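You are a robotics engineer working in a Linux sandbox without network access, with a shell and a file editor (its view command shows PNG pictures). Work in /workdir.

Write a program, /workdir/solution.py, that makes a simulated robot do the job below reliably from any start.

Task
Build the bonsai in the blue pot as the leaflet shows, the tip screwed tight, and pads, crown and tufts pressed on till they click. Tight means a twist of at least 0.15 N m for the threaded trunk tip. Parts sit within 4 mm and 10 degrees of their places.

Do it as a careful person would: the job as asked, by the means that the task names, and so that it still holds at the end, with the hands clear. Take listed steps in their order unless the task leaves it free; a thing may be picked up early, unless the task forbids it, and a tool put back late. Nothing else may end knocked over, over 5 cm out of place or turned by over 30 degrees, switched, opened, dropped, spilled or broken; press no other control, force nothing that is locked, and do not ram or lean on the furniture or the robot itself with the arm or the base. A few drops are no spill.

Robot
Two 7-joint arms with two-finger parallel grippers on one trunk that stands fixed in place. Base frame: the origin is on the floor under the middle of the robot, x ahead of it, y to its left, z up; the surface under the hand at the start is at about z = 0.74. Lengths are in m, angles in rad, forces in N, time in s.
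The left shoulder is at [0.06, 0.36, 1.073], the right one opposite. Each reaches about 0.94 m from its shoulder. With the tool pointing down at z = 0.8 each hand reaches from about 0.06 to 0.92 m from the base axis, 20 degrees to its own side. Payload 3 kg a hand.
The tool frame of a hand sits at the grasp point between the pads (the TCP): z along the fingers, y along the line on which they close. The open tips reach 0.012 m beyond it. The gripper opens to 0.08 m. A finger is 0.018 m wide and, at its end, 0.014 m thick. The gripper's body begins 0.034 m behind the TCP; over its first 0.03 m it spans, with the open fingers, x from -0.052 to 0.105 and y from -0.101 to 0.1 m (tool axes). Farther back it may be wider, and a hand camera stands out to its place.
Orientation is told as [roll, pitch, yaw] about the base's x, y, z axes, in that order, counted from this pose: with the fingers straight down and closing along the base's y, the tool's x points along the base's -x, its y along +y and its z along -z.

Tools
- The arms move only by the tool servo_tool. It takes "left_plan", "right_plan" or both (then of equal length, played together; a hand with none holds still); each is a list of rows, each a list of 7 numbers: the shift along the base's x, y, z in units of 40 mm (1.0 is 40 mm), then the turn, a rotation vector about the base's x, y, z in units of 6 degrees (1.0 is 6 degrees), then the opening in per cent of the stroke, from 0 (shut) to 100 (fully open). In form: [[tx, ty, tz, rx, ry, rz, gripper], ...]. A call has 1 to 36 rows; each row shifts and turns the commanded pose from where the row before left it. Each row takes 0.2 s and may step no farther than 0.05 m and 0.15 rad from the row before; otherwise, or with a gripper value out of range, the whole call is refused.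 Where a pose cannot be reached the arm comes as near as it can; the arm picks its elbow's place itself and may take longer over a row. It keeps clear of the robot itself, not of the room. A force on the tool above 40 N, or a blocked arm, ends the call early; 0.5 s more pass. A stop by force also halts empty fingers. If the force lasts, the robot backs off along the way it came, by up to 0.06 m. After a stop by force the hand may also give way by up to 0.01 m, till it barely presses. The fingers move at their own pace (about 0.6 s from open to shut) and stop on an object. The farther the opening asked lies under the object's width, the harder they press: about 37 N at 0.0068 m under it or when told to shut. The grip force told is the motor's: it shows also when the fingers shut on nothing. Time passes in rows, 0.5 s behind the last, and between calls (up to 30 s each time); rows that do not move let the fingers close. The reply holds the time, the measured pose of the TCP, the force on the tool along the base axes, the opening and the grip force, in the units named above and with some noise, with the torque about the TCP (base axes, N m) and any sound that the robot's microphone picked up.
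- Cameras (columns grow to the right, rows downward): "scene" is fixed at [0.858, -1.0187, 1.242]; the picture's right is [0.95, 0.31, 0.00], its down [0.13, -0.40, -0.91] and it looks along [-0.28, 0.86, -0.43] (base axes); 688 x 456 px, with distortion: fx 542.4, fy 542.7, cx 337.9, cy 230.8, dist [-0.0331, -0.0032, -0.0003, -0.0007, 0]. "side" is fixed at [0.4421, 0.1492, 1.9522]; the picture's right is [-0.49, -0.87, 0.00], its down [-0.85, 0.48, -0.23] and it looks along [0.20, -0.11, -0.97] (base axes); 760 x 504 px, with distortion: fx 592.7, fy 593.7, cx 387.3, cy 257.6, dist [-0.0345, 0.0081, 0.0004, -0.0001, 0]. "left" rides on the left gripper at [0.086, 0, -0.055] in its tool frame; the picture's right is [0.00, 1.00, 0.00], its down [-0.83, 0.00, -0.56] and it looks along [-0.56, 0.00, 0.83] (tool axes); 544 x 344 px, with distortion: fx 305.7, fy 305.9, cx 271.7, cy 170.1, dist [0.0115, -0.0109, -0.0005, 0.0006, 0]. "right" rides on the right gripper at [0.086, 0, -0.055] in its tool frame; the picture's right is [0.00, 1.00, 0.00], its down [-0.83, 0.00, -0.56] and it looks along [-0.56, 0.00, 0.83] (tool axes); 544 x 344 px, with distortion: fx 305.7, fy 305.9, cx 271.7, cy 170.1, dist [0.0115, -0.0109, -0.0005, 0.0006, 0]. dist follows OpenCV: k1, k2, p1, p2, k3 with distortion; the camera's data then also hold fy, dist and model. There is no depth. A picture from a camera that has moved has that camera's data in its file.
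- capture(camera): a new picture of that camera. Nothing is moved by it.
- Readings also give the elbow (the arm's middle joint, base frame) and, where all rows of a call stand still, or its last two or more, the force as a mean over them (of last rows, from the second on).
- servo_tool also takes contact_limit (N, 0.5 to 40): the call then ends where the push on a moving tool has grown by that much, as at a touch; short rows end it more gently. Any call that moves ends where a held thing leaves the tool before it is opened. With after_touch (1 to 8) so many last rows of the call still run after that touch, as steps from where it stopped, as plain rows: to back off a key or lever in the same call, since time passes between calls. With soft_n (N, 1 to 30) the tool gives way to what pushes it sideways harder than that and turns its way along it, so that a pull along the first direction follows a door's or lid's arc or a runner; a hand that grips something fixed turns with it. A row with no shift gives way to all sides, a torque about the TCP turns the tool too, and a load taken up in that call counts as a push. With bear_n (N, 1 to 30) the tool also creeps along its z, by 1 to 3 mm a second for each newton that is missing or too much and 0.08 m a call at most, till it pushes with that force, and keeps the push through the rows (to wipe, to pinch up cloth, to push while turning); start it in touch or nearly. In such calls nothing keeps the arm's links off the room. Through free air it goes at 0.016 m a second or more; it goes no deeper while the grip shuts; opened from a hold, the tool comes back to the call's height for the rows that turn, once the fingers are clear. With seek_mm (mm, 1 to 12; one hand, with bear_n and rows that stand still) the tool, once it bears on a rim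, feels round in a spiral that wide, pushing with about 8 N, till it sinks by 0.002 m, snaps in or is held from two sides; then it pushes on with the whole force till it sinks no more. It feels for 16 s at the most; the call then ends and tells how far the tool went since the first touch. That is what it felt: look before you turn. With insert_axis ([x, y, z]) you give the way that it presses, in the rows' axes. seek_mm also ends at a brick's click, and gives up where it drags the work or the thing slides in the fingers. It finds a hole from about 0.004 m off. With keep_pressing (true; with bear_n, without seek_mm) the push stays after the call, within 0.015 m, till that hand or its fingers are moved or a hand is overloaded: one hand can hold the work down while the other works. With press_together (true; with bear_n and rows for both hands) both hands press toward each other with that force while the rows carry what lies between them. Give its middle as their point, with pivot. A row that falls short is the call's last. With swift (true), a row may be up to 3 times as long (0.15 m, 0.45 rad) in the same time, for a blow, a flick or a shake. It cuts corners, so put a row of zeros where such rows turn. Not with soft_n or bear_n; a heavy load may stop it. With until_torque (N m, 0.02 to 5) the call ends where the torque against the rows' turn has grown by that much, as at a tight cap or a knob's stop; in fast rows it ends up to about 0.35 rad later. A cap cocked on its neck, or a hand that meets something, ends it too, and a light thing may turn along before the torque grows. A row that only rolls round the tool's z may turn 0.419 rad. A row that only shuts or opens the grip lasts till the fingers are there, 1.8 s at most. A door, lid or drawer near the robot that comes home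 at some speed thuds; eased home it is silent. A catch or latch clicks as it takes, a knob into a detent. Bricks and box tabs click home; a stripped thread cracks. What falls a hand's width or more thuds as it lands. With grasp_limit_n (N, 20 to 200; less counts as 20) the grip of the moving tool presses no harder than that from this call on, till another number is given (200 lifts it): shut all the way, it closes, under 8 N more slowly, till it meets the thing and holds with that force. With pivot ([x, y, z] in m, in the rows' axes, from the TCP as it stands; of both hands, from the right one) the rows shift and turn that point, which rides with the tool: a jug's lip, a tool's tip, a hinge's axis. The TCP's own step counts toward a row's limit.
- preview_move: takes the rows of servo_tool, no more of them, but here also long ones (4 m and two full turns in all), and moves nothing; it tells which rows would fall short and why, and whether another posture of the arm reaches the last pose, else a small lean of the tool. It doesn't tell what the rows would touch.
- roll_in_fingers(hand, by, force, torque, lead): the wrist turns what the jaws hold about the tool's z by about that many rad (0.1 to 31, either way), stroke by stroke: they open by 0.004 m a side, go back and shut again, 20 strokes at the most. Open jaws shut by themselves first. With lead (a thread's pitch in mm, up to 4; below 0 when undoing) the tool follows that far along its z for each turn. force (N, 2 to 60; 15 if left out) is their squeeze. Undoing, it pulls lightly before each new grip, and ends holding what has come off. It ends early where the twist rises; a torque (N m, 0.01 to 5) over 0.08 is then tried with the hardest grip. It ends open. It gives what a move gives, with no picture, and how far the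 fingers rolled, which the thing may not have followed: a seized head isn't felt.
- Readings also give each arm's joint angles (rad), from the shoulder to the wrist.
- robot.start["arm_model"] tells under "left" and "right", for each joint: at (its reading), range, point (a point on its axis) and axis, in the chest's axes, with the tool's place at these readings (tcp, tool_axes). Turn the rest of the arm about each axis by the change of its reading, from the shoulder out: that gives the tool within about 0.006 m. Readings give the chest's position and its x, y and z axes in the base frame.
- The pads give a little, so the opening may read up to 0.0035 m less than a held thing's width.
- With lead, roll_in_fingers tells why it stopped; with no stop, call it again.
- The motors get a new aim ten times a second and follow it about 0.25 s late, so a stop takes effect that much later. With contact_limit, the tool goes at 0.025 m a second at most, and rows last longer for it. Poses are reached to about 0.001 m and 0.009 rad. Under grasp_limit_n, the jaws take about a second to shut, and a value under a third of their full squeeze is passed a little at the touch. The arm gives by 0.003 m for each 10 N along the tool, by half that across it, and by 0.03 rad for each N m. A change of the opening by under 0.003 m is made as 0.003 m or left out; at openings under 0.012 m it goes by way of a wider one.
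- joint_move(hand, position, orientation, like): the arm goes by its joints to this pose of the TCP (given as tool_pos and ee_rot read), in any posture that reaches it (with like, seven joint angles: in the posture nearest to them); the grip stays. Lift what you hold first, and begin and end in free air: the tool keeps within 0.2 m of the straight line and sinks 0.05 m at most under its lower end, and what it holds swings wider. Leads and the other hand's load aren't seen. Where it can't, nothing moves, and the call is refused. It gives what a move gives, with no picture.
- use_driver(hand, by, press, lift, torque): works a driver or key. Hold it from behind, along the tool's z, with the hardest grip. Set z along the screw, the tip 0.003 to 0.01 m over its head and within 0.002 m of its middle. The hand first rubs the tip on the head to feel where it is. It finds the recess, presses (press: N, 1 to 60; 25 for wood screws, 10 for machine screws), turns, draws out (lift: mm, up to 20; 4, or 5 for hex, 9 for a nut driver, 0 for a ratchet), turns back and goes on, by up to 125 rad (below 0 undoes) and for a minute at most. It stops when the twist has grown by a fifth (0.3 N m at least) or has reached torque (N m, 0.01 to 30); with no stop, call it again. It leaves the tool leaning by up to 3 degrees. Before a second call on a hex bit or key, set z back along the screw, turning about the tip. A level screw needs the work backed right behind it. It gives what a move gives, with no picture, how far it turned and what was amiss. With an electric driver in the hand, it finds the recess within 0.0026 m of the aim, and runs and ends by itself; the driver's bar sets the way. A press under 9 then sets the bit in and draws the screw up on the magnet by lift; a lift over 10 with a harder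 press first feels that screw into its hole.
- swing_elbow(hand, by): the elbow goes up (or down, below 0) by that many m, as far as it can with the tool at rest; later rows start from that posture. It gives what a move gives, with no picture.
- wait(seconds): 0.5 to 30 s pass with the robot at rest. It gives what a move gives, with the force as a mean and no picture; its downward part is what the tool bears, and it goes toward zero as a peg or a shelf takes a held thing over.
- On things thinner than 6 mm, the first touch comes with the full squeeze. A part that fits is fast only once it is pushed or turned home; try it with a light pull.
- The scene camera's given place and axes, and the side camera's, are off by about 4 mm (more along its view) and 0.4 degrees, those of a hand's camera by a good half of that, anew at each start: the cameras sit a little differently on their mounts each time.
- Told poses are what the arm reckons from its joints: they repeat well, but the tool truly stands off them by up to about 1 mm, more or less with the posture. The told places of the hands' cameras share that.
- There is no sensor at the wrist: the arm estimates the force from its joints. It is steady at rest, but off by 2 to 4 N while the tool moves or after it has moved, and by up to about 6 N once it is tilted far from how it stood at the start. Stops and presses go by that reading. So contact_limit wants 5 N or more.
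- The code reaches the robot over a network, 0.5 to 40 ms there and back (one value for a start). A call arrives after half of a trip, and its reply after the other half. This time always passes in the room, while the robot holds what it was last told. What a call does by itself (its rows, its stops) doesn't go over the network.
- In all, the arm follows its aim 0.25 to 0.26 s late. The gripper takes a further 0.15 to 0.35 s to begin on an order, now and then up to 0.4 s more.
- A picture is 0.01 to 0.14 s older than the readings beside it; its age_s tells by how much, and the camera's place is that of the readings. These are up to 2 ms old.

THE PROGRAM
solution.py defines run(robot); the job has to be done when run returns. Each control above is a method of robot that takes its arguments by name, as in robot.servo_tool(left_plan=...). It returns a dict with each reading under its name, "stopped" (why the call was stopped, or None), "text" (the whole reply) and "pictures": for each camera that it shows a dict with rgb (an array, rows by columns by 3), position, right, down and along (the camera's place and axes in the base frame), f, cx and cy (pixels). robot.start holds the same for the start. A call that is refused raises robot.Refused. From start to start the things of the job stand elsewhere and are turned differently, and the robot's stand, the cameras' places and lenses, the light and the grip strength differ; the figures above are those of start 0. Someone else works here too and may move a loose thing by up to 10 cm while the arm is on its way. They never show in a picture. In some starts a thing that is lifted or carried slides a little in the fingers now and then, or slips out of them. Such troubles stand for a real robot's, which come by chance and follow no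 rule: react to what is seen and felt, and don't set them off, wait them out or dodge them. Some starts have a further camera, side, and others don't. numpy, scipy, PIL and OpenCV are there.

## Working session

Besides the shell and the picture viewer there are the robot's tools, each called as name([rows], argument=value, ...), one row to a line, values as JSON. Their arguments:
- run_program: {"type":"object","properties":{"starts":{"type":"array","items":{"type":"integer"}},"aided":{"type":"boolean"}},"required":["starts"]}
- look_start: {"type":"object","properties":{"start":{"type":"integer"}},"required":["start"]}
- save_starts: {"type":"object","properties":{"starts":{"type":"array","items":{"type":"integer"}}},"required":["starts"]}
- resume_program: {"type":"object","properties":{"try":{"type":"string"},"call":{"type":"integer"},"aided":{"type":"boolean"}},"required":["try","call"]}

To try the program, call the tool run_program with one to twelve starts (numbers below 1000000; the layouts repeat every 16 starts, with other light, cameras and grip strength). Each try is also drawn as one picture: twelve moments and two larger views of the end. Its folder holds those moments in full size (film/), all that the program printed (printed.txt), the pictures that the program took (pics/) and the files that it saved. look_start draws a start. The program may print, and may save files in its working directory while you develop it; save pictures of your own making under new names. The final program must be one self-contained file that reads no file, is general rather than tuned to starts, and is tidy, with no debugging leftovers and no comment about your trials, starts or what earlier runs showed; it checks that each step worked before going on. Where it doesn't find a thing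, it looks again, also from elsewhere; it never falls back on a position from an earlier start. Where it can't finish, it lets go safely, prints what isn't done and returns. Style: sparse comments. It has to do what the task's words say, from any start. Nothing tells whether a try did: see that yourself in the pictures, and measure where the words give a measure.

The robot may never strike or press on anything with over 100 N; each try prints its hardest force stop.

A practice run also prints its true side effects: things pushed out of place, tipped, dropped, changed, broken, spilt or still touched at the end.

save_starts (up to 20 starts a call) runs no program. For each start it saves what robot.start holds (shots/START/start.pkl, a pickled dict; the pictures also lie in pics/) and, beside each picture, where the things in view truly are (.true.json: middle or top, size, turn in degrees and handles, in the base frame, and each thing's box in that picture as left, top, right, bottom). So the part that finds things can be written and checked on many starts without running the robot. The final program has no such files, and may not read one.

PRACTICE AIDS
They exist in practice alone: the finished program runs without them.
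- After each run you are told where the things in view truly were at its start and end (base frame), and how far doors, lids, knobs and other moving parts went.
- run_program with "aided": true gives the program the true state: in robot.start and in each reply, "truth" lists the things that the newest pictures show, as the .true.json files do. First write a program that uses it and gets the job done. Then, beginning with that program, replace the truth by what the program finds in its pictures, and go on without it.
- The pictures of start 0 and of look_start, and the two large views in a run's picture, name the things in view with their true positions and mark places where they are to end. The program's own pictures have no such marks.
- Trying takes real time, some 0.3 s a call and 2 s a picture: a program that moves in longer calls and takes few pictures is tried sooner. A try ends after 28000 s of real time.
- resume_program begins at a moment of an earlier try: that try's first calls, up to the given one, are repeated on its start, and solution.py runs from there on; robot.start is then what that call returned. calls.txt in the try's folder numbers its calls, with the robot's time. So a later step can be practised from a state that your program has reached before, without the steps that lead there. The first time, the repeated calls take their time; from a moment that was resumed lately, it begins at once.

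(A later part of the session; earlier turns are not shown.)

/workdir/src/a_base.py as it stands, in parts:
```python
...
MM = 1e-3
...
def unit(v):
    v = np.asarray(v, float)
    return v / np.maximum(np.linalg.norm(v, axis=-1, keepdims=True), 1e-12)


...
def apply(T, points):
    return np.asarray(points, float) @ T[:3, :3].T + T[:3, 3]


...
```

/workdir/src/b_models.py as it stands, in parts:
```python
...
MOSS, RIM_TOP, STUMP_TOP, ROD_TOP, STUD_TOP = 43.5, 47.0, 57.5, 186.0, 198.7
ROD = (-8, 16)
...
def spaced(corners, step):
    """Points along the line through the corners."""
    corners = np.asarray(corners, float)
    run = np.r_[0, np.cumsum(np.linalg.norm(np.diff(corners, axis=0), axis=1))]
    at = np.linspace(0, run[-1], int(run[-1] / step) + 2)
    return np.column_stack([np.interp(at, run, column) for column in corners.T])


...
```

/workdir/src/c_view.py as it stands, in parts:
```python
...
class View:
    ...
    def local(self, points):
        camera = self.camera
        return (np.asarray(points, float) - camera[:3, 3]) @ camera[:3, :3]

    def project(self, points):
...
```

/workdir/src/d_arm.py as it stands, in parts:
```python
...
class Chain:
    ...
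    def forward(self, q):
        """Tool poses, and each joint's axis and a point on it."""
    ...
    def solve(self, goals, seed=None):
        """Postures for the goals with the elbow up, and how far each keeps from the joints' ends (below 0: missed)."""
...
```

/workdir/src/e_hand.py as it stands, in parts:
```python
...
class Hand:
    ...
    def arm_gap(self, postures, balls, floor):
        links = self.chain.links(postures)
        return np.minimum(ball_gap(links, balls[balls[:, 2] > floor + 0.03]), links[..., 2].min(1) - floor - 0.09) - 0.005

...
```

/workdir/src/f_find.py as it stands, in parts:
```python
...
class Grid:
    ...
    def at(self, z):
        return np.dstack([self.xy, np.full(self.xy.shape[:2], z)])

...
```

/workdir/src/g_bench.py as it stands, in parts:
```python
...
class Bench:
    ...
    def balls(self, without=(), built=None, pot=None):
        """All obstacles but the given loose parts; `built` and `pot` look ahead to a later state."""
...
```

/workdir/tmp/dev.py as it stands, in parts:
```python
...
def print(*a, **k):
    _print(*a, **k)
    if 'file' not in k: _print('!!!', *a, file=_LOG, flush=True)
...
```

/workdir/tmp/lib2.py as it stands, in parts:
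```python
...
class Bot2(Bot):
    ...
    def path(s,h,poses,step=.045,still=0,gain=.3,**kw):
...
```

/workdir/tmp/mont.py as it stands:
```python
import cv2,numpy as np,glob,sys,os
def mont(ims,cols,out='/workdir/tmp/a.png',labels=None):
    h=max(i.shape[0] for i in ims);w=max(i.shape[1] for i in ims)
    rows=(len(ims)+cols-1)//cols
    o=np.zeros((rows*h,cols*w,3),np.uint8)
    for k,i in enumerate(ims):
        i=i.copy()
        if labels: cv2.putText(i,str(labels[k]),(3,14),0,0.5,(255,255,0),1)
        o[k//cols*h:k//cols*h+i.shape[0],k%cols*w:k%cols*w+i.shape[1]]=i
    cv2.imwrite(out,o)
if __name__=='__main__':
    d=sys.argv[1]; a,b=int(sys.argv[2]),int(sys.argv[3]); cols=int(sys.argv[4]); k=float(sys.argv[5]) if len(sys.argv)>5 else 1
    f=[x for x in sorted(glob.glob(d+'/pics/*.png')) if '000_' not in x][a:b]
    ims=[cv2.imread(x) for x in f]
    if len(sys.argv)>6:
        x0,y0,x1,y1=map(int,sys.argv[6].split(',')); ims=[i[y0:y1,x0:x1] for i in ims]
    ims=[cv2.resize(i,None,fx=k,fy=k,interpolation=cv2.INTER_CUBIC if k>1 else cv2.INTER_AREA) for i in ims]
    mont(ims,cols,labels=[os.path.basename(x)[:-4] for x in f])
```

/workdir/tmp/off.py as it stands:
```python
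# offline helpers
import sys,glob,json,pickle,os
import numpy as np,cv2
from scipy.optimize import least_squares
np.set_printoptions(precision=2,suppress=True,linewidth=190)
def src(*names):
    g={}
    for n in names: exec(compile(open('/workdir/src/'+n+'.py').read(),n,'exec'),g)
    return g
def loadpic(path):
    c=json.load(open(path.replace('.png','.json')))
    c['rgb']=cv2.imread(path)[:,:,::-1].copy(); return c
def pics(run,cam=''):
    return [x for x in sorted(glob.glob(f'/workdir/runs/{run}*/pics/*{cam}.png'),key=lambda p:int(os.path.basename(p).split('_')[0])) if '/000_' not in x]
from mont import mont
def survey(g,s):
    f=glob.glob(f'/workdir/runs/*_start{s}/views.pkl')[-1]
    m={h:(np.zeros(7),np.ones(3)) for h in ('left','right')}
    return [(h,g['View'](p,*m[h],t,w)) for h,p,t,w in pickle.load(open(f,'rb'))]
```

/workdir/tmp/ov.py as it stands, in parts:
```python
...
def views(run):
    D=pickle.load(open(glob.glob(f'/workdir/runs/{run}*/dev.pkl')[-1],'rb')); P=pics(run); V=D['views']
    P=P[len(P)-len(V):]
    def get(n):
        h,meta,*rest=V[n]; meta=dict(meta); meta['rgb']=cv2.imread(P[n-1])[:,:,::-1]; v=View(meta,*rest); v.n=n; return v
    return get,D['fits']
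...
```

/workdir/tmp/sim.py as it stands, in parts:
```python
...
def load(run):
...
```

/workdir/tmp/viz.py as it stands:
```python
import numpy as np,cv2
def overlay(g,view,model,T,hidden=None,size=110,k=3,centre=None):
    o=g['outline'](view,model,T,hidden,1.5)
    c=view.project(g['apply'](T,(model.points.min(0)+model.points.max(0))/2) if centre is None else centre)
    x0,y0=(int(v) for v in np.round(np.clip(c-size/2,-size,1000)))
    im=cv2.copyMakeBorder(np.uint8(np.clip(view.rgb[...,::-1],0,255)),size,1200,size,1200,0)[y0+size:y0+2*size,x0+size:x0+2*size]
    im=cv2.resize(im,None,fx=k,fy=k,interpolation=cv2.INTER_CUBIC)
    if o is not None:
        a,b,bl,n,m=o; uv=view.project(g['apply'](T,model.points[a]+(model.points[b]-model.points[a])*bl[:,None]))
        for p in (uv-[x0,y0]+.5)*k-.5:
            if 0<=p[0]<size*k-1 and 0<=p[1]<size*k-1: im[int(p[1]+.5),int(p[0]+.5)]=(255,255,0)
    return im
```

```bash
cd /workdir/runs; ls 030_start71 030_start71/film; grep -n '' 030_start71/log.txt | sed -n '1,22p' | cut -c1-900; tail -25 030_start71/log.txt | cut -c1-400; cat 030_start71/calls.txt | sed -n '44,58p' | cut -c1-200
```

```text
030_start71:
bench.pkl
calls.txt
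dev.pkl
film
film.png
log.txt
pics
printed.txt
solution.py

030_start71/film:
00_0s.png
01_26s.png
02_48s.png
03_80s.png
04_150s.png
05_181s.png
06_271s.png
07_354s.png
08_447s.png
09_562s.png
10_657s.png
11_812s.png
1:[48|5|c27]     travel right [0.5 0.4 0.2]mm [0.1 0.1 0.2]deg ik [1.81, 0.43, -1.14, 2.27, -0.16, 0.23, -2.2] real [0.39, 0.2, 0.28, 2.19, -1.05, 0.47, -1.6]
2:[88|10|c44] pot [590.5  15.  740.3] z[0.0, 0.0, 1.0] h-88.9 mounts [array([ 0.2, -1.1, -7.4,  0.6,  5.1,  0.9,  0.5]), array([ 0.2,  2. , -4.9, -3.1, -0.3, -4.9,  3.1])]
3:[88|10|c44] loose 20 [('crown', 395, -248, 0), ('pad', 503, -418, 0), ('pad', 778, -283, 0), ('pad', 410, -138, 0), ('pad', 383, 22, 0), ('pad', 723, -418, 0), ('pad', 395, -393, 0), ('pad', 748, -183, 0), ('pad', 583, -200, 0), ('tuft', 385, -55, 0), ('tuft', 753, 62, 0), ('red', 401, 328, 1), ('yellow', 452, 489, 10), ('blue', 383, 210, 3), ('white', 674, 411, 1), ('orange', 519, 240, 0), ('tip', 716, 111, 99), ('medium rock', 447, 36, 0), ('small rock', 442, -58, 0), ('large rock', 396, 103, 0)]
4:[88|17|c44] >> make_room 
5:[88|25|c44] >> move_aside ('tip', array([716.2, 110.6]))
6:[88|33|c44] plan tip left cost 3.23 lean -105 w 26 at [0.  0.  7.5] drop 0 from [718.1 118.7 761.3] z[-0.2, 0.11, -0.98] h72.5 to [ 498.2 -255.9  761.3] z[0.1, -0.22, -0.97] h-8.4
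7:[123|34|c46]    part [21] [ 3.5 -0.7 -0.3]mm [ 2.7 -0.   5.6]deg share 0.82 n84 last 0.82 n84
8:[126|34|c49]    part [21, 22] [-0.3  0.1 -2. ]mm [ 4.3 -0.4 -0.4]deg share 0.82 n198 last 0.82 n113
9:[126|34|c49]   REPLAN tip w 0.0356 grip 0.0
10:[126|34|c49] >> move_aside ('tip', array([719.4, 110.1]))
11:[126|41|c49] plan tip left cost 4.49 lean 95 w 26 at [-4.  0.  8.] drop 0 from [719.  114.8 760.6] z[-0.07, 0.04, -1.0] h-99.6 to [ 508.2 -246.1  761.2] z[0.01, -0.05, -1.0] h108.6
12:[141|42|c51]    part [23] [-0.7 -0.4  0.3]mm [ 1.4  0.1 -1.6]deg share 0.92 n78 last 0.92 n78
13:[142|42|c53]    part [23, 24] [-0.2 -0.2  0. ]mm [ 0.8  0.3 -0.1]deg share 0.91 n182 last 0.90 n105
14:[144|42|c55]     left stopped: stopped in row 12 (left hand): the arm was blocked (forearm on something outside); the commanded pose is now the measured one | heard None F [-1.0, -0.2, 0.2] w 0.0356 z 0.7751 []
15:!!! large rock: the fingers met something beside the tip
16:[172|42|c70]     unwound left [0.34, -1.04, -0.63, 2.73, -0.55, 1.39, 0.1] [-0.4, -0.84, -0.02, 2.77, -0.02, 1.22, -0.4]
17:[187|50|c82] pot [590.5  15.1 740.3] z[-0.0, -0.0, 1.0] h-88.9 mounts [array([ 0.2, -1.1, -7.4,  0.6,  5.1,  0.9,  0.5]), array([ 0.2,  2. , -4.9, -3.1, -0.3, -4.9,  3.1])]
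18:[187|50|c82] loose 20 [('crown', 393, -248, 0), ('pad', 410, -138, 0), ('pad', 503, -418, 0), ('pad', 778, -283, 0), ('pad', 723, -418, 0), ('pad', 383, 22, 0), ('pad', 395, -393, 0), ('pad', 748, -183, 0), ('pad', 583, -200, 0), ('tuft', 385, -55, 0), ('tuft', 753, 62, 0), ('red', 401, 329, 1), ('yellow', 452, 489, 10), ('blue', 383, 210, 3), ('white', 674, 411, 1), ('orange', 519, 241, 1), ('tip', 716, 111, 99), ('medium rock', 447, 36, 0), ('small rock', 442, -59, 0), ('large rock', 395, 104, 0)]
19:[187|56|c82] >> make_room 
20:[187|63|c82] >> move_aside ('tip', array([716. , 110.8]))
21:[187|75|c82] plan tip left cost 3.43 lean -105 w 26 at [0.  0.  7.5] drop 0 from [718.  118.8 761.2] z[-0.19, 0.12, -0.97] h72.2 to [ 498.1 -258.4  761.2] z[0.11, -0.22, -0.97] h-8.4
22:[226|75|c85]    part [37] [ 3.5  0.1 -0.8]mm [2.4 0.1 5.9]deg share 0.84 n85 last 0.84 n85
[687|152|c364] pot [590.   15.7 740.8] z[-0.0, 0.0, 1.0] h-88.1 mounts [array([ 0.2, -1.1, -7.4,  0.6,  5.1,  0.9,  0.5]), array([ 0.2,  2. , -4.9, -3.1, -0.3, -4.9,  3.1])]
[687|152|c364] loose 10 [('crown', 395, -248, 0), ('pad', 778, -283, 0), ('pad', 503, -418, 0), ('pad', 410, -138, 0), ('pad', 383, 22, 0), ('pad', 725, -418, 0), ('pad', 748, -183, 0), ('pad', 395, -393, 0), ('pad', 583, -200, 0), ('tip', 715, 112, 107)]
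[687|152|c364] >> make_room 
[687|154|c364] == 10 tip
[687|154|c364] >> move_aside ('tip', array([715. , 111.6]))
[687|165|c364] plan tip left cost 3.33 lean -105 w 26 at [0. 0. 5.] drop 0 from [716.8 120.2 759.4] z[-0.12, -0.02, -0.99] h68.6 to [ 498.8 -259.3  759.3] z[-0.04, -0.14, -0.99] h-9.7
[715|165|c367]    part [110] [ 4.5 -1.7 -0.9]mm [ 3.   0.9 11.7]deg share 0.80 n88 last 0.80 n88
[715|165|c367]   REPLAN tip w 0.0352 grip 0.1
[715|166|c367] >> move_aside ('tip', array([719.5, 109.8]))
!!! tip: no grasp takes the tip to its place
[757|174|c393] pot [590.1  15.6 740.7] z[-0.0, 0.0, 1.0] h-88.1 mounts [array([ 0.2, -1.1, -7.4,  0.6,  5.1,  0.9,  0.5]), array([ 0.2,  2. , -4.9, -3.1, -0.3, -4.9,  3.1])]
[757|174|c393] loose 10 [('crown', 393, -248, 0), ('pad', 503, -418, 0), ('pad', 778, -283, 0), ('pad', 383, 22, 0), ('pad', 723, -418, 0), ('pad', 410, -138, 0), ('pad', 395, -393, 0), ('pad', 748, -183, 0), ('pad', 585, -200, 0), ('tip', 715, 112, 106)]
[757|174|c393] >> make_room 
[757|175|c393] == 10 tip
[757|176|c393] >> move_aside ('tip', array([715.2, 111.6]))
[757|186|c393] plan tip left cost 3.57 lean 105 w 26 at [0.  0.  7.5] drop 0 from [717.8 120.1 761.7] z[-0.2, 0.01, -0.98] h-111.5 to [ 498.8 -258.4  761.7] z[-0.01, -0.22, -0.98] h171.7
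[782|186|c396]    part [123] [ 2.6 -1.2  0.5]mm [4.  0.4 5.5]deg share 0.85 n79 last 0.85 n79
[782|186|c396]   REPLAN tip w 0.0352 grip 0.1
[782|186|c396] >> move_aside ('tip', array([717.8, 110.4]))
[782|197|c396] plan tip left cost 3.94 lean -105 w 26 at [0.  0.  7.5] drop 0 from [720.1 118.7 762.7] z[-0.28, 0.06, -0.96] h73.2 to [ 498.4 -258.4  761.5] z[0.05, -0.22, -0.97] h-8.3
[801|197|c398]    part [124] [ 2.7  0.3 -1.3]mm [2.  0.3 5.5]deg share 0.76 n89 last 0.76 n89
[801|197|c398]   REPLAN tip w 0.0352 grip 0.0
[801|198|c398] >> move_aside ('tip', array([720.5, 110.7]))
!!! tip: no grasp takes the tip to its place
!!! Not done: tip, pad on the red section, pad on the red section, pad on the yellow section, pad on the yellow section, pad on the blue section, pad on the blue section, pad on the white section, pad on the orange section, crown on the tip
44 88.2 s capture
45 123.3 s servo_tool
46 123.3 s capture
47 124.8 s servo_tool
48 125.5 s servo_tool
49 125.6 s capture
50 140.9 s servo_tool
51 141.0 s capture
52 142.5 s servo_tool
53 142.5 s capture
54 143.5 s servo_tool
55 146.6 s servo_tool
56 150.3 s servo_tool
57 154.3 s servo_tool
58 154.3 s capture
```

look_start(start=71)

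```text
t: 0.0
left_tool_pos: [0.6249, 0.1665, 1.0239]
left_ee_rot: [0.0, 0.0, 0.0]
left_force: [0.0, 0.0, 0.0]
left_moment: [0.0, 0.0, 0.0]
left_gripper_width: 0.08
left_finger_force: 0.1
left_joint angles: [0.209, 0.192, 0.126, 1.948, -0.028, 1.004, 0.349]
left_elbow: [0.1951, 0.3201, 1.368]
right_tool_pos: [0.6269, -0.2327, 1.0175]
right_ee_rot: [0.0, 0.0, 0.0]
right_force: [0.0, 0.0, 0.0]
right_moment: [0.0, 0.0, 0.0]
right_gripper_width: 0.08
right_finger_force: 0.1
right_joint angles: [0.141, 0.152, 0.082, 2.018, -0.014, 0.97, 0.232]
right_elbow: [0.1869, -0.335, 1.3729]
chest position: [0.0, -0.0001, 1.073]
chest axes: [[1.0, -0.0002, 0.0], [0.0002, 1.0, 0.0], [0.0, 0.0, 1.0]]
pictures: runs/031_start71/pics/000_scene.png, runs/031_start71/pics/000_right.png, runs/031_start71/pics/000_left.png, runs/031_start71/pics/000_side.png
```

View /workdir/runs/031_start71/pics/000_side.png

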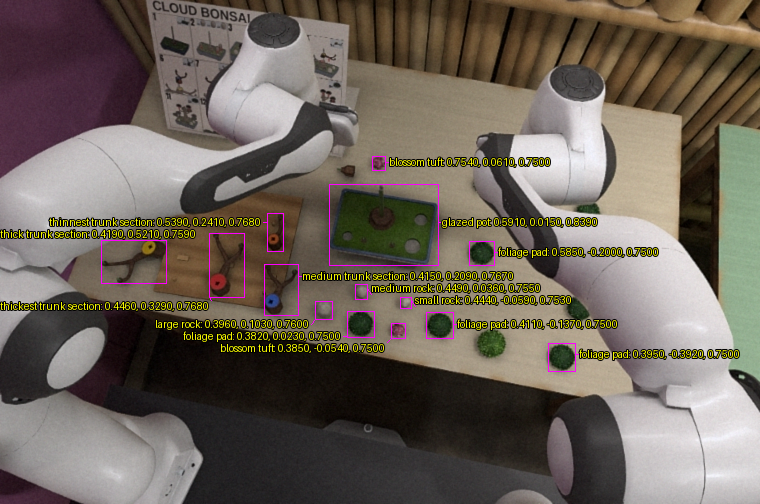

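View /workdir/runs/030_start71/film/04_150s.png

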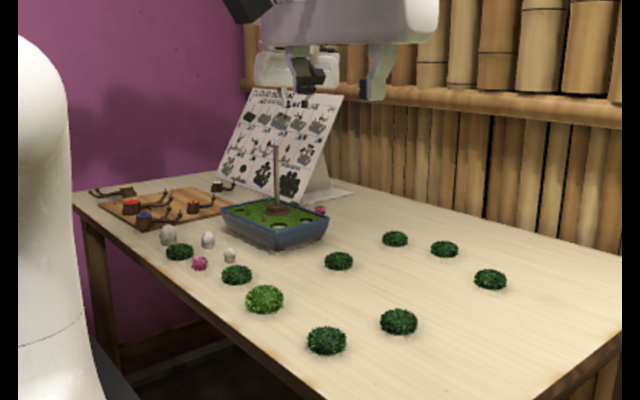

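```bash
cd /workdir/tmp; cat p1.py | head -40; cat sim.py; cat > q1.py <<'E'
import sys,pickle; sys.path.insert(0,'/workdir/tmp')
import glob
exec(''.join(open(f).read() for f in sorted(glob.glob('/workdir/src/[a-z]_*.py'))))
np.set_printoptions(precision=3,suppress=True,linewidth=200)
d,start=pickle.load(open('/workdir/runs/030_start71/bench.pkl','rb'))
print(d['leaflet'], d['table'], d['board'])
E
python3 q1.py
```

```text
from off import *
g=src('a_base','b_models','c_view','d_arm','e_hand','f_find','g_bench','h_plan'); globals().update(g)
RUNS={0:'019_start0',3:'021_start3',7:'021_start7',15:'023_start63',**{s%16:f'022_start{s}' for s in (49,50,52,53,54,56,57,58,59,60,61,62)}}
def load(run):
    d,start=pickle.load(open(glob.glob(f'/workdir/runs/{run}*/bench.pkl')[-1],'rb'))
    b=Bench(); b.__dict__.update(d); b.loose=[Part(*p) for p in d['loose'] if not(p[0]=='tuft' and p[1][1,3]>.55)]
    b.fixtures=np.zeros((0,4)); b.map_obstacles()
    start['pictures']=pickle.load(open('/workdir/shots/0/start.pkl','rb'))['pictures']
    class R: pass
    R.start=start; rd=dict(start)
    return b,[Hand(R,n,rd) for n in HANDS]
# dry run of the planning logic on recorded benches
from off import *
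import time
g=src('a_base','b_models','c_view','d_arm','e_hand','f_find','g_bench','h_plan','i_job'); globals().update(g)
RUNS={0:'019_start0',3:'021_start3',7:'021_start7',15:'023_start63',**{s%16:f'022_start{s}' for s in (49,50,52,53,54,56,57,58,59,60,61,62)}}
def load(run):
    d,start=pickle.load(open(glob.glob(f'/workdir/runs/{run}*/bench.pkl')[-1],'rb'))
    start['pictures']=pickle.load(open('/workdir/shots/0/start.pkl','rb'))['pictures']
    class R: pass
    R.start=start; B=Dry(R); b=B.bench; b.__dict__.update(d); b.loose=[Part(*p) for p in d['loose'] if not(p[0]=='tuft' and p[1][1,3]>.55)]
    for p in b.loose:
        if p.kind=='tip': p.T=grounded('tip',p.T,b.floor_at(p.T[:2,3]))
    b.map_obstacles(); B.pot_home=b.pot
    return B
class Dry(Builder):
    def take(s,part,plan):
        plan.hand.part=part; plan.hand.hold=plan.hold.T; s.bench.loose.remove(part); s.last=plan; return True
    def set_down(s,hand,goal):
        p=hand.part; s.out.append(f'[{p.kind} {(p.T[:2,3]*1e3).round()}->{(goal[:2,3]*1e3).round()} {s.last.cost:.1f}]'); p.T=goal; s.bench.loose.append(p); hand.part=None
    def take_stock(s): pass
    def shift_pot(s,goal):
        b=s.bench; sw=b.swept(goal); b.reserved=np.vstack([b.reserved,sw])
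        for _ in range(8):
            if not any(map(s.move_aside,b.in_way(sw))): break
        if b.in_way(sw): s.out.append('[POT BLOCKED]'); return
        d=difference(goal,b.pot); s.out.append(f'[POT {(d[:2]*1e3).round()} {np.degrees(d[5]):.0f}]'); b.pot=goal
if __name__=='__main__':
  for L in map(int,sys.argv[1:]):
    t=time.time(); B=load(RUNS[L]); B.out=[]
    B.place_pot(); B.out.append(f'({time.time()-t:.0f}s)'); B.make_room(); B.out.append(f'({time.time()-t:.0f}s)')
    for s in B.steps:
        try: p=B.fetch(s); B.out.append(f'{s.kind[:3]}{p.hand.name[0].upper()}{p.cost:.1f}')
        except Trouble as e: B.out.append(f'FAIL {e}')
        B.bench.built.append(s)
    print(L,f'{time.time()-t:.0f}s',' '.join(B.out),flush=True)
[[0.754 0.572 0.74 ]
 [0.915 0.572 1.016]
 [0.754 0.142 0.74 ]
 [0.915 0.142 1.016]] (array([ 0.325, -0.618]), array([1.02 , 0.652])) [[0.367 0.464]
 [0.377 0.194]
 [0.636 0.204]
 [0.626 0.473]]
```

```bash
cd /workdir/tmp; cat ov.py off.py; ls ../runs/030_start71/pics | head -40
```

```text
# ov.py run n1 n2 ... : overlay the last fit that ends with view n
from off import *
from viz import overlay
g=src('a_base','b_models','c_view','d_arm','e_hand','f_find','g_bench','h_plan'); globals().update(g)
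def views(run):
    D=pickle.load(open(glob.glob(f'/workdir/runs/{run}*/dev.pkl')[-1],'rb')); P=pics(run); V=D['views']
    P=P[len(P)-len(V):]
    def get(n):
        h,meta,*rest=V[n]; meta=dict(meta); meta['rgb']=cv2.imread(P[n-1])[:,:,::-1]; v=View(meta,*rest); v.n=n; return v
    return get,D['fits']
def model(pts,pieces):
    m=Model.__new__(Model); m.points,m.pieces=pts.astype(float),pieces; return m
if __name__=='__main__':
  ims=[];lab=[]; size=int(sys.argv[1]); k=int(sys.argv[2]); cols=int(sys.argv[3])
  for a in sys.argv[4:]:
    if 'start' in a: get,fits=views(a); continue
    n=int(a); tag,ns,pts,pieces,start,T=[f for f in fits if f[1][-1]==n][-1]
    v=get(n); v=v.from_tool() if tag=='held' else v
    ims.append(overlay(g,v,model(pts,pieces),T,None,size,k,apply(T,[0,0,.015]))); lab.append(f'{tag} {n}')
  mont(ims,cols,labels=lab)
# offline helpers
import sys,glob,json,pickle,os
import numpy as np,cv2
from scipy.optimize import least_squares
np.set_printoptions(precision=2,suppress=True,linewidth=190)
def src(*names):
    g={}
    for n in names: exec(compile(open('/workdir/src/'+n+'.py').read(),n,'exec'),g)
    return g
def loadpic(path):
    c=json.load(open(path.replace('.png','.json')))
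    c['rgb']=cv2.imread(path)[:,:,::-1].copy(); return c
def pics(run,cam=''):
    return [x for x in sorted(glob.glob(f'/workdir/runs/{run}*/pics/*{cam}.png'),key=lambda p:int(os.path.basename(p).split('_')[0])) if '/000_' not in x]
from mont import mont
def survey(g,s):
    f=glob.glob(f'/workdir/runs/*_start{s}/views.pkl')[-1]
    m={h:(np.zeros(7),np.ones(3)) for h in ('left','right')}
    return [(h,g['View'](p,*m[h],t,w)) for h,p,t,w in pickle.load(open(f,'rb'))]
000_left.json
000_left.png
000_right.json
000_right.png
000_scene.json
000_scene.png
000_side.json
000_side.png
004_left.json
004_left.png
006_left.json
006_left.png
008_left.json
008_left.png
011_left.json
011_left.png
013_left.json
013_left.png
016_left.json
016_left.png
020_right.json
020_right.png
022_right.json
022_right.png
024_right.json
024_right.png
027_right.json
027_right.png
029_right.json
029_right.png
032_right.json
032_right.png
035_right.json
035_right.png
037_right.json
037_right.png
040_right.json
040_right.png
042_right.json
042_right.png
```

```bash
cd /workdir/tmp; cat mont.py; cat > q2.py <<'E'
from ov import *
run=sys.argv[1]
get,fits=views(run)
d,start=pickle.load(open(glob.glob(f'/workdir/runs/{run}/bench.pkl')[-1],'rb'))
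ims=[]
for n in map(int,sys.argv[2:]):
    v=get(n); im=np.uint8(v.rgb).copy()
    L=d['leaflet'][[0,1,3,2,0]]
    pts=spaced(L,0.01); ok=v.local(pts)[:,2]>0.02
    for p in v.project(pts[ok]): cv2.circle(im,tuple(np.int32(p)),1,(255,0,0),-1)
    ims.append(im)
mont(ims,3,labels=sys.argv[2:])
E
python3 q2.py 030_start71 2 3 4 5 10 11 21 23 24
```

```text
import cv2,numpy as np,glob,sys,os
def mont(ims,cols,out='/workdir/tmp/a.png',labels=None):
    h=max(i.shape[0] for i in ims);w=max(i.shape[1] for i in ims)
    rows=(len(ims)+cols-1)//cols
    o=np.zeros((rows*h,cols*w,3),np.uint8)
    for k,i in enumerate(ims):
        i=i.copy()
        if labels: cv2.putText(i,str(labels[k]),(3,14),0,0.5,(255,255,0),1)
        o[k//cols*h:k//cols*h+i.shape[0],k%cols*w:k%cols*w+i.shape[1]]=i
    cv2.imwrite(out,o)
if __name__=='__main__':
    d=sys.argv[1]; a,b=int(sys.argv[2]),int(sys.argv[3]); cols=int(sys.argv[4]); k=float(sys.argv[5]) if len(sys.argv)>5 else 1
    f=[x for x in sorted(glob.glob(d+'/pics/*.png')) if '000_' not in x][a:b]
    ims=[cv2.imread(x) for x in f]
    if len(sys.argv)>6:
        x0,y0,x1,y1=map(int,sys.argv[6].split(',')); ims=[i[y0:y1,x0:x1] for i in ims]
    ims=[cv2.resize(i,None,fx=k,fy=k,interpolation=cv2.INTER_CUBIC if k>1 else cv2.INTER_AREA) for i in ims]
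    mont(ims,cols,labels=[os.path.basename(x)[:-4] for x in f])
```

View /workdir/tmp/a.png

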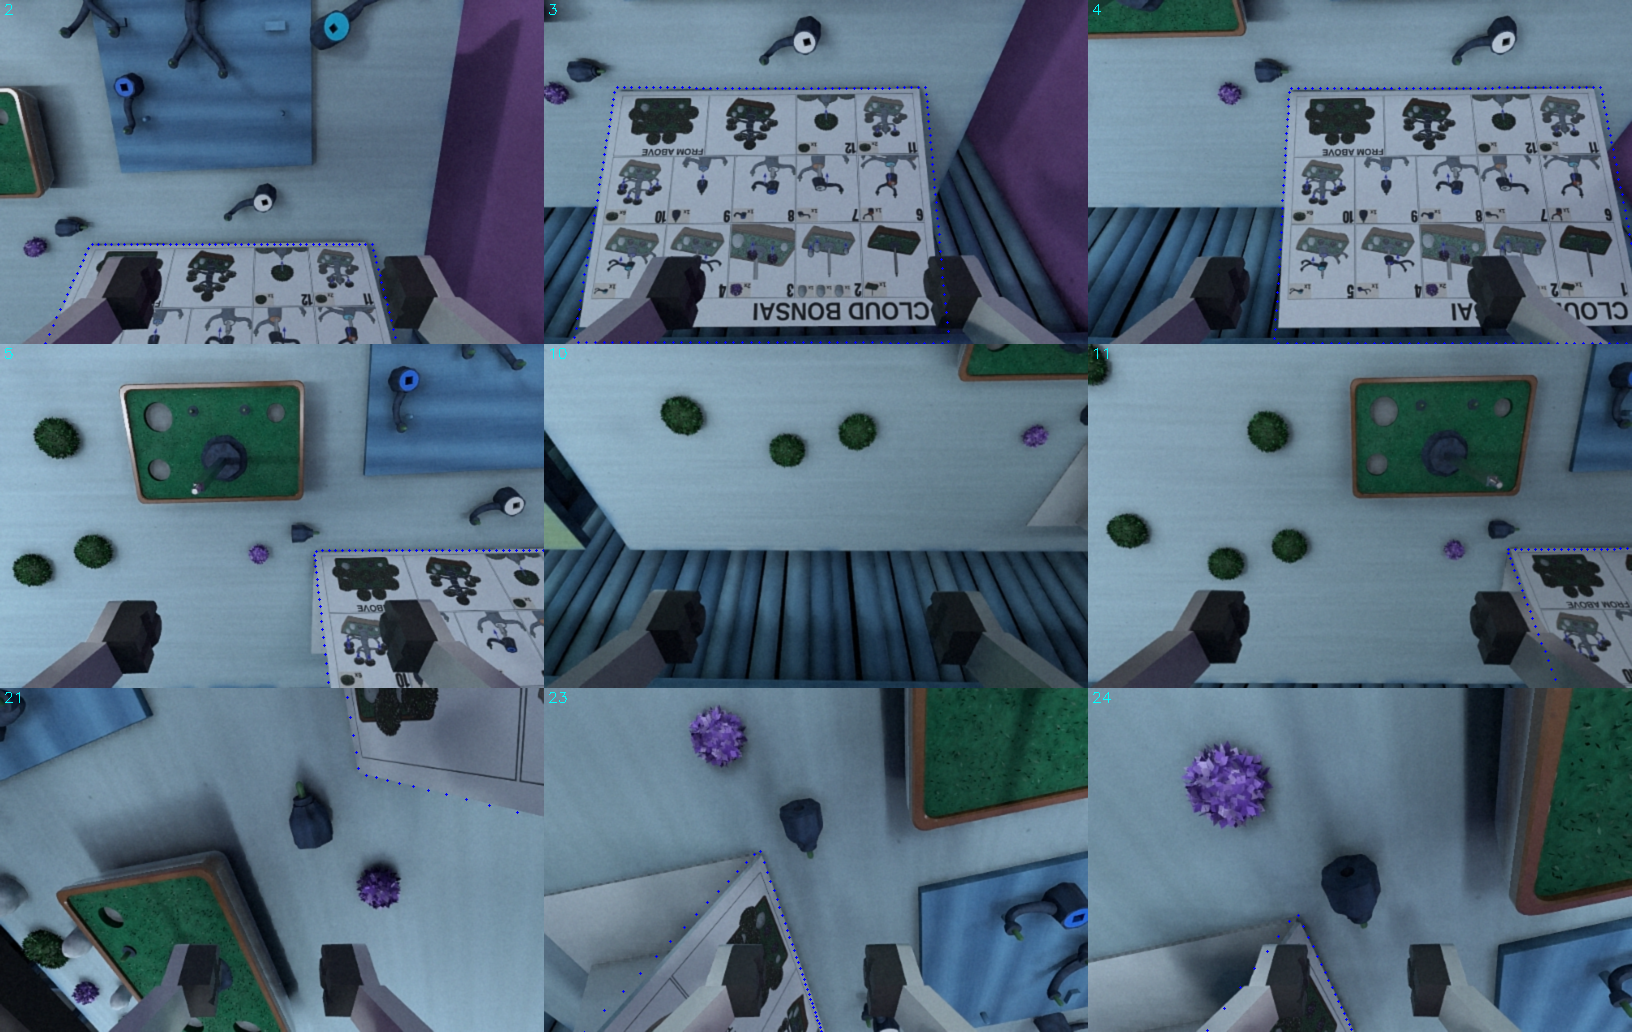

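```bash
cd /workdir; cp solution.py tmp/sol_030.py; cat > solution.py <<'E'
def run(robot):
    s=robot.start
    print(s['text'])
    for c in ('scene','side','left'):
        robot.capture(camera=c)
    r=robot.servo_tool(left_plan=[[0,0,-0.05,0,0,0,44.5]]*8, contact_limit=8)
    print(r['text'])
E
```

```text
(no output)
```

resume_program(try="030_start71", call=55)

```text
start 71: the program ran to its end; ended at 149 s after 4 calls; force stops 0; side effects: pine tip is still touched; picture: runs/032_start71/film.png
truly, at the start (base frame, m): glazed pot middle [0.591, 0.015, 0.839], turned -89.0 degrees; large rock middle [0.396, 0.103, 0.76], turned -67.0 degrees; medium rock middle [0.449, 0.036, 0.755], turned -103.0 degrees; small rock middle [0.444, -0.059, 0.753], turned -47.0 degrees; thickest trunk section middle [0.446, 0.329, 0.768], turned -176.0 degrees; thick trunk section middle [0.419, 0.521, 0.759], turned 131.0 degrees; medium trunk section middle [0.415, 0.209, 0.767], turned -94.0 degrees; thin trunk section middle [0.678, 0.39, 0.759], turned 104.0 degrees; thinnest trunk section middle [0.539, 0.241, 0.768], turned 7.0 degrees; blossom tuft middle [0.385, -0.054, 0.75], turned -159.0 degrees; blossom tuft middle [0.754, 0.061, 0.75], turned 133.0 degrees; foliage pad middle [0.382, 0.023, 0.75], turned -76.0 degrees; foliage pad middle [0.411, -0.137, 0.75], turned -92.0 degrees; foliage pad middle [0.585, -0.2, 0.75], turned 57.0 degrees; foliage pad middle [0.748, -0.184, 0.75], turned 63.0 degrees; foliage pad middle [0.395, -0.392, 0.75], turned -96.0 degrees
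truly, at the end (base frame, m): glazed pot middle [0.591, 0.015, 0.839], turned -89.0 degrees; large rock middle [0.396, 0.103, 0.76], turned -67.0 degrees; medium rock middle [0.449, 0.036, 0.755], turned -103.0 degrees; small rock middle [0.444, -0.059, 0.753], turned -47.0 degrees; thickest trunk section middle [0.446, 0.329, 0.768], turned -176.0 degrees; thick trunk section middle [0.419, 0.521, 0.759], turned 131.0 degrees; medium trunk section middle [0.415, 0.209, 0.767], turned -94.0 degrees; thin trunk section middle [0.678, 0.39, 0.759], turned 104.0 degrees; thinnest trunk section middle [0.539, 0.241, 0.768], turned 7.0 degrees; blossom tuft middle [0.385, -0.054, 0.75], turned -159.0 degrees; blossom tuft middle [0.754, 0.061, 0.75], turned 133.0 degrees; foliage pad middle [0.382, 0.023, 0.75], turned -76.0 degrees; foliage pad middle [0.411, -0.137, 0.75], turned -92.0 degrees; foliage pad middle [0.585, -0.2, 0.75], turned 57.0 degrees; foliage pad middle [0.748, -0.184, 0.75], turned 63.0 degrees; foliage pad middle [0.395, -0.392, 0.75], turned -96.0 degrees
t: 146.6
left_tool_pos: [0.7252, 0.1105, 0.7749]
left_ee_rot: [0.063, -0.054, 1.38]
left_force: [-1.0, -0.2, 0.2]
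left_moment: [0.11, -0.13, 0.02]
left_gripper_width: 0.0356
left_finger_force: 0.1
left_joint angles: [0.682, 0.993, -0.417, 1.388, 0.393, 0.918, 1.557]
left_elbow: [0.3181, 0.193, 1.1819]
right_tool_pos: [0.3299, -0.4804, 1.0797]
right_ee_rot: [-0.003, 0.0, 0.0]
right_force: [1.2, -0.5, -0.1]
right_moment: [0.06, 0.18, -0.03]
right_gripper_width: 0.08
right_finger_force: 0.1
right_joint angles: [-0.08, -0.88, -0.297, 2.766, -0.244, 1.241, -0.192]
right_elbow: [-0.1349, -0.3691, 1.3349]
left joints allow a turn about the tool's z of: [5.76, -0.698]
the left forearm leant on something, up to 42 N
chest position: [-0.0001, -0.0002, 1.073]
chest axes: [[1.0, 0.0, 0.0001], [0.0, 1.0, 0.0001], [-0.0001, -0.0001, 1.0]]
hardest press of base, trunk or arm so far: 42 N
stops so far: 1
stopped in row 12 (left hand): the arm was blocked (forearm on something outside); the commanded pose is now the measured one
t: 148.8
left_tool_pos: [0.7307, 0.1074, 0.7743]
left_ee_rot: [0.049, -0.049, 1.384]
left_force: [-1.8, 1.0, 2.2]
left_moment: [0.01, -0.03, 0.0]
left_gripper_width: 0.036
left_finger_force: 0.6
left_joint angles: [0.675, 1.007, -0.412, 1.365, 0.396, 0.911, 1.56]
left_elbow: [0.3199, 0.1931, 1.178]
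right_tool_pos: [0.3298, -0.4803, 1.0798]
right_ee_rot: [-0.003, 0.0, 0.0]
right_force: [1.3, -0.3, 0.1]
right_moment: [0.03, 0.13, -0.07]
right_gripper_width: 0.08
right_finger_force: 0.0
right_joint angles: [-0.08, -0.88, -0.297, 2.766, -0.244, 1.241, -0.192]
right_elbow: [-0.1349, -0.3691, 1.3349]
left joints allow a turn about the tool's z of: [5.76, -0.698]
the left forearm leant on something, up to 39 N
chest position: [-0.0002, -0.0001, 1.073]
chest axes: [[1.0, 0.0, 0.0002], [0.0, 1.0, 0.0], [-0.0002, 0.0, 1.0]]
hardest press of base, trunk or arm so far: 42 N
stops so far: 2
stopped in row 8 (left hand): the arm was blocked (forearm on something outside); the commanded pose is now the measured one
```

```bash
cd /workdir; ls runs/032_start71/pics; python3 - <<'E'
import cv2,glob,sys
sys.path.insert(0,'/workdir/tmp')
from mont import mont
f=sorted(glob.glob('/workdir/runs/032_start71/pics/*.png'))
f=[x for x in f if '000_' not in x][-3:]
print(f)
ims=[cv2.imread(x) for x in f]
ims=[cv2.resize(ims[0][0:330,150:520],None,fx=2,fy=2),cv2.resize(ims[1][0:330,130:500],None,fx=2,fy=2)]
mont(ims,2)
E
```

```text
071_scene.json
071_scene.png
072_side.json
072_side.png
073_left.json
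073_left.png
['/workdir/runs/032_start71/pics/071_scene.png', '/workdir/runs/032_start71/pics/072_side.png', '/workdir/runs/032_start71/pics/073_left.png']
```

View /workdir/tmp/a.png

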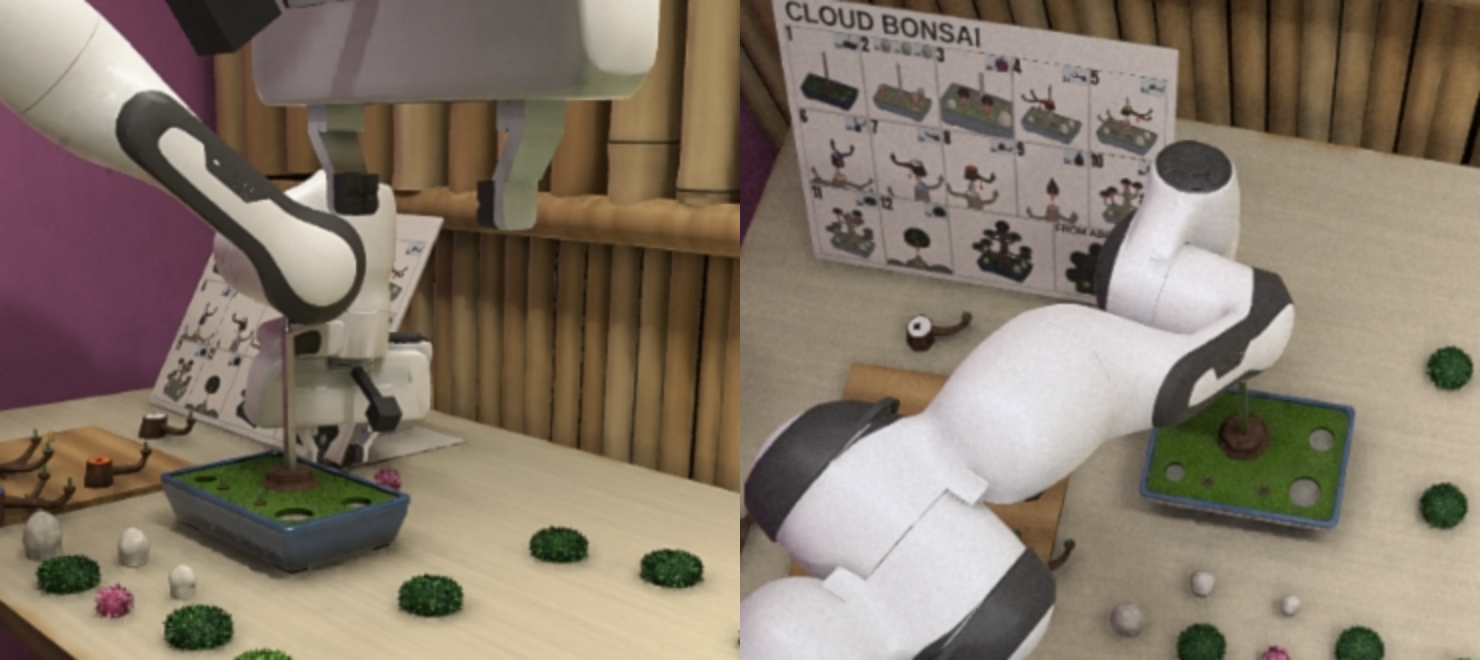

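```bash
cd /workdir/tmp; cp sol_030.py ../solution.py; cat > q1.py <<'E'
from p1 import *
b,H=load('030_start71'); h=H[0]; c=h.chain
q=np.array([[0.682, 0.993, -0.417, 1.388, 0.393, 0.918, 1.557]])
T,ax,pt=c.forward(q); print(T[0,:3,3],pt[0],ax[0])
rod=apply(b.pot,np.r_[ROD,STUD_TOP]*MM); w=pt[0,5]; along=unit(pt[0,3]-w); a5=ax[0,4]; side=ax[0,5]
print('rod',rod,'rel: along j5',(rod-w)@a5*1e3,'side',(rod-w)@side*1e3,'third',(rod-w)@np.cross(a5,side)*1e3, 'elbowdir',along@a5)
print('gap real',h.arm_gap(q,b.balls(),b.floor)*1e3)
q2,s=c.solve(T); print(q2,s,h.arm_gap(q2,b.balls(),b.floor)*1e3)
G=T[0].copy(); G[:3,3]=[.719,.1148,.7606]; q3,s=c.solve(G[None]); print(q3,h.arm_gap(q3,b.balls(),b.floor)*1e3)
print(c.range); print(H[1].chain.range)
for hh in H:
  T,ax,pt=hh.chain.forward(hh.chain.at[None]); print(ax[0],pt[0])
E
python3 q1.py
```

```text
[0.73 0.11 0.78] [[0.06 0.36 1.07]
 [0.06 0.36 1.07]
 [0.27 0.19 1.25]
 [0.32 0.19 1.18]
 [0.65 0.11 0.99]
 [0.65 0.11 0.99]
 [0.73 0.1  0.88]] [[ 0.    0.   -1.  ]
 [ 0.63  0.78  0.  ]
 [-0.65  0.53 -0.55]
 [ 0.4   0.85  0.34]
 [-0.75  0.1   0.65]
 [ 0.17  0.98  0.05]
 [ 0.05 -0.06  1.  ]]
rod [0.61 0.02 0.94] rel: along j5 -7.493581678163756 side -98.38785979613615 third 50.18871447136436 elbowdir 0.9776874915823813
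gap real [0.22]
[[ 0.37  0.93 -0.01  1.4  -0.04  0.88  1.78]] [0.3] [11.71]
[[ 0.37  0.94 -0.01  1.43 -0.05  0.84  1.78]] [3.83]
[[-2.86  2.86]
 [-1.73  1.73]
 [-2.86  2.86]
 [ 0.1   3.04]
 [-2.86  2.86]
 [-0.58  3.12]
 [-3.65  2.08]]
[[-2.86  2.86]
 [-1.73  1.73]
 [-2.86  2.86]
 [ 0.1   3.04]
 [-2.86  2.86]
 [-0.58  3.12]
 [-3.65  2.08]]
[[ 0.    0.   -1.  ]
 [ 0.21  0.98  0.  ]
 [-0.19  0.04 -0.98]
 [ 0.33  0.94 -0.02]
 [-0.79  0.29  0.54]
 [ 0.34  0.94 -0.  ]
 [ 0.   -0.    1.  ]] [[0.06 0.36 1.07]
 [0.06 0.36 1.07]
 [0.12 0.35 1.38]
 [0.2  0.32 1.37]
 [0.54 0.2  1.23]
 [0.54 0.2  1.23]
 [0.62 0.17 1.12]]
[[ 0.    0.    1.  ]
 [-0.14  0.99  0.  ]
 [ 0.15  0.02  0.99]
 [-0.22  0.98  0.01]
 [ 0.8   0.19 -0.56]
 [-0.23  0.97  0.  ]
 [ 0.    0.   -1.  ]] [[ 0.06 -0.36  1.07]
 [ 0.06 -0.36  1.07]
 [ 0.11 -0.35  1.39]
 [ 0.19 -0.34  1.37]
 [ 0.54 -0.25  1.22]
 [ 0.54 -0.25  1.22]
 [ 0.63 -0.23  1.12]]
```

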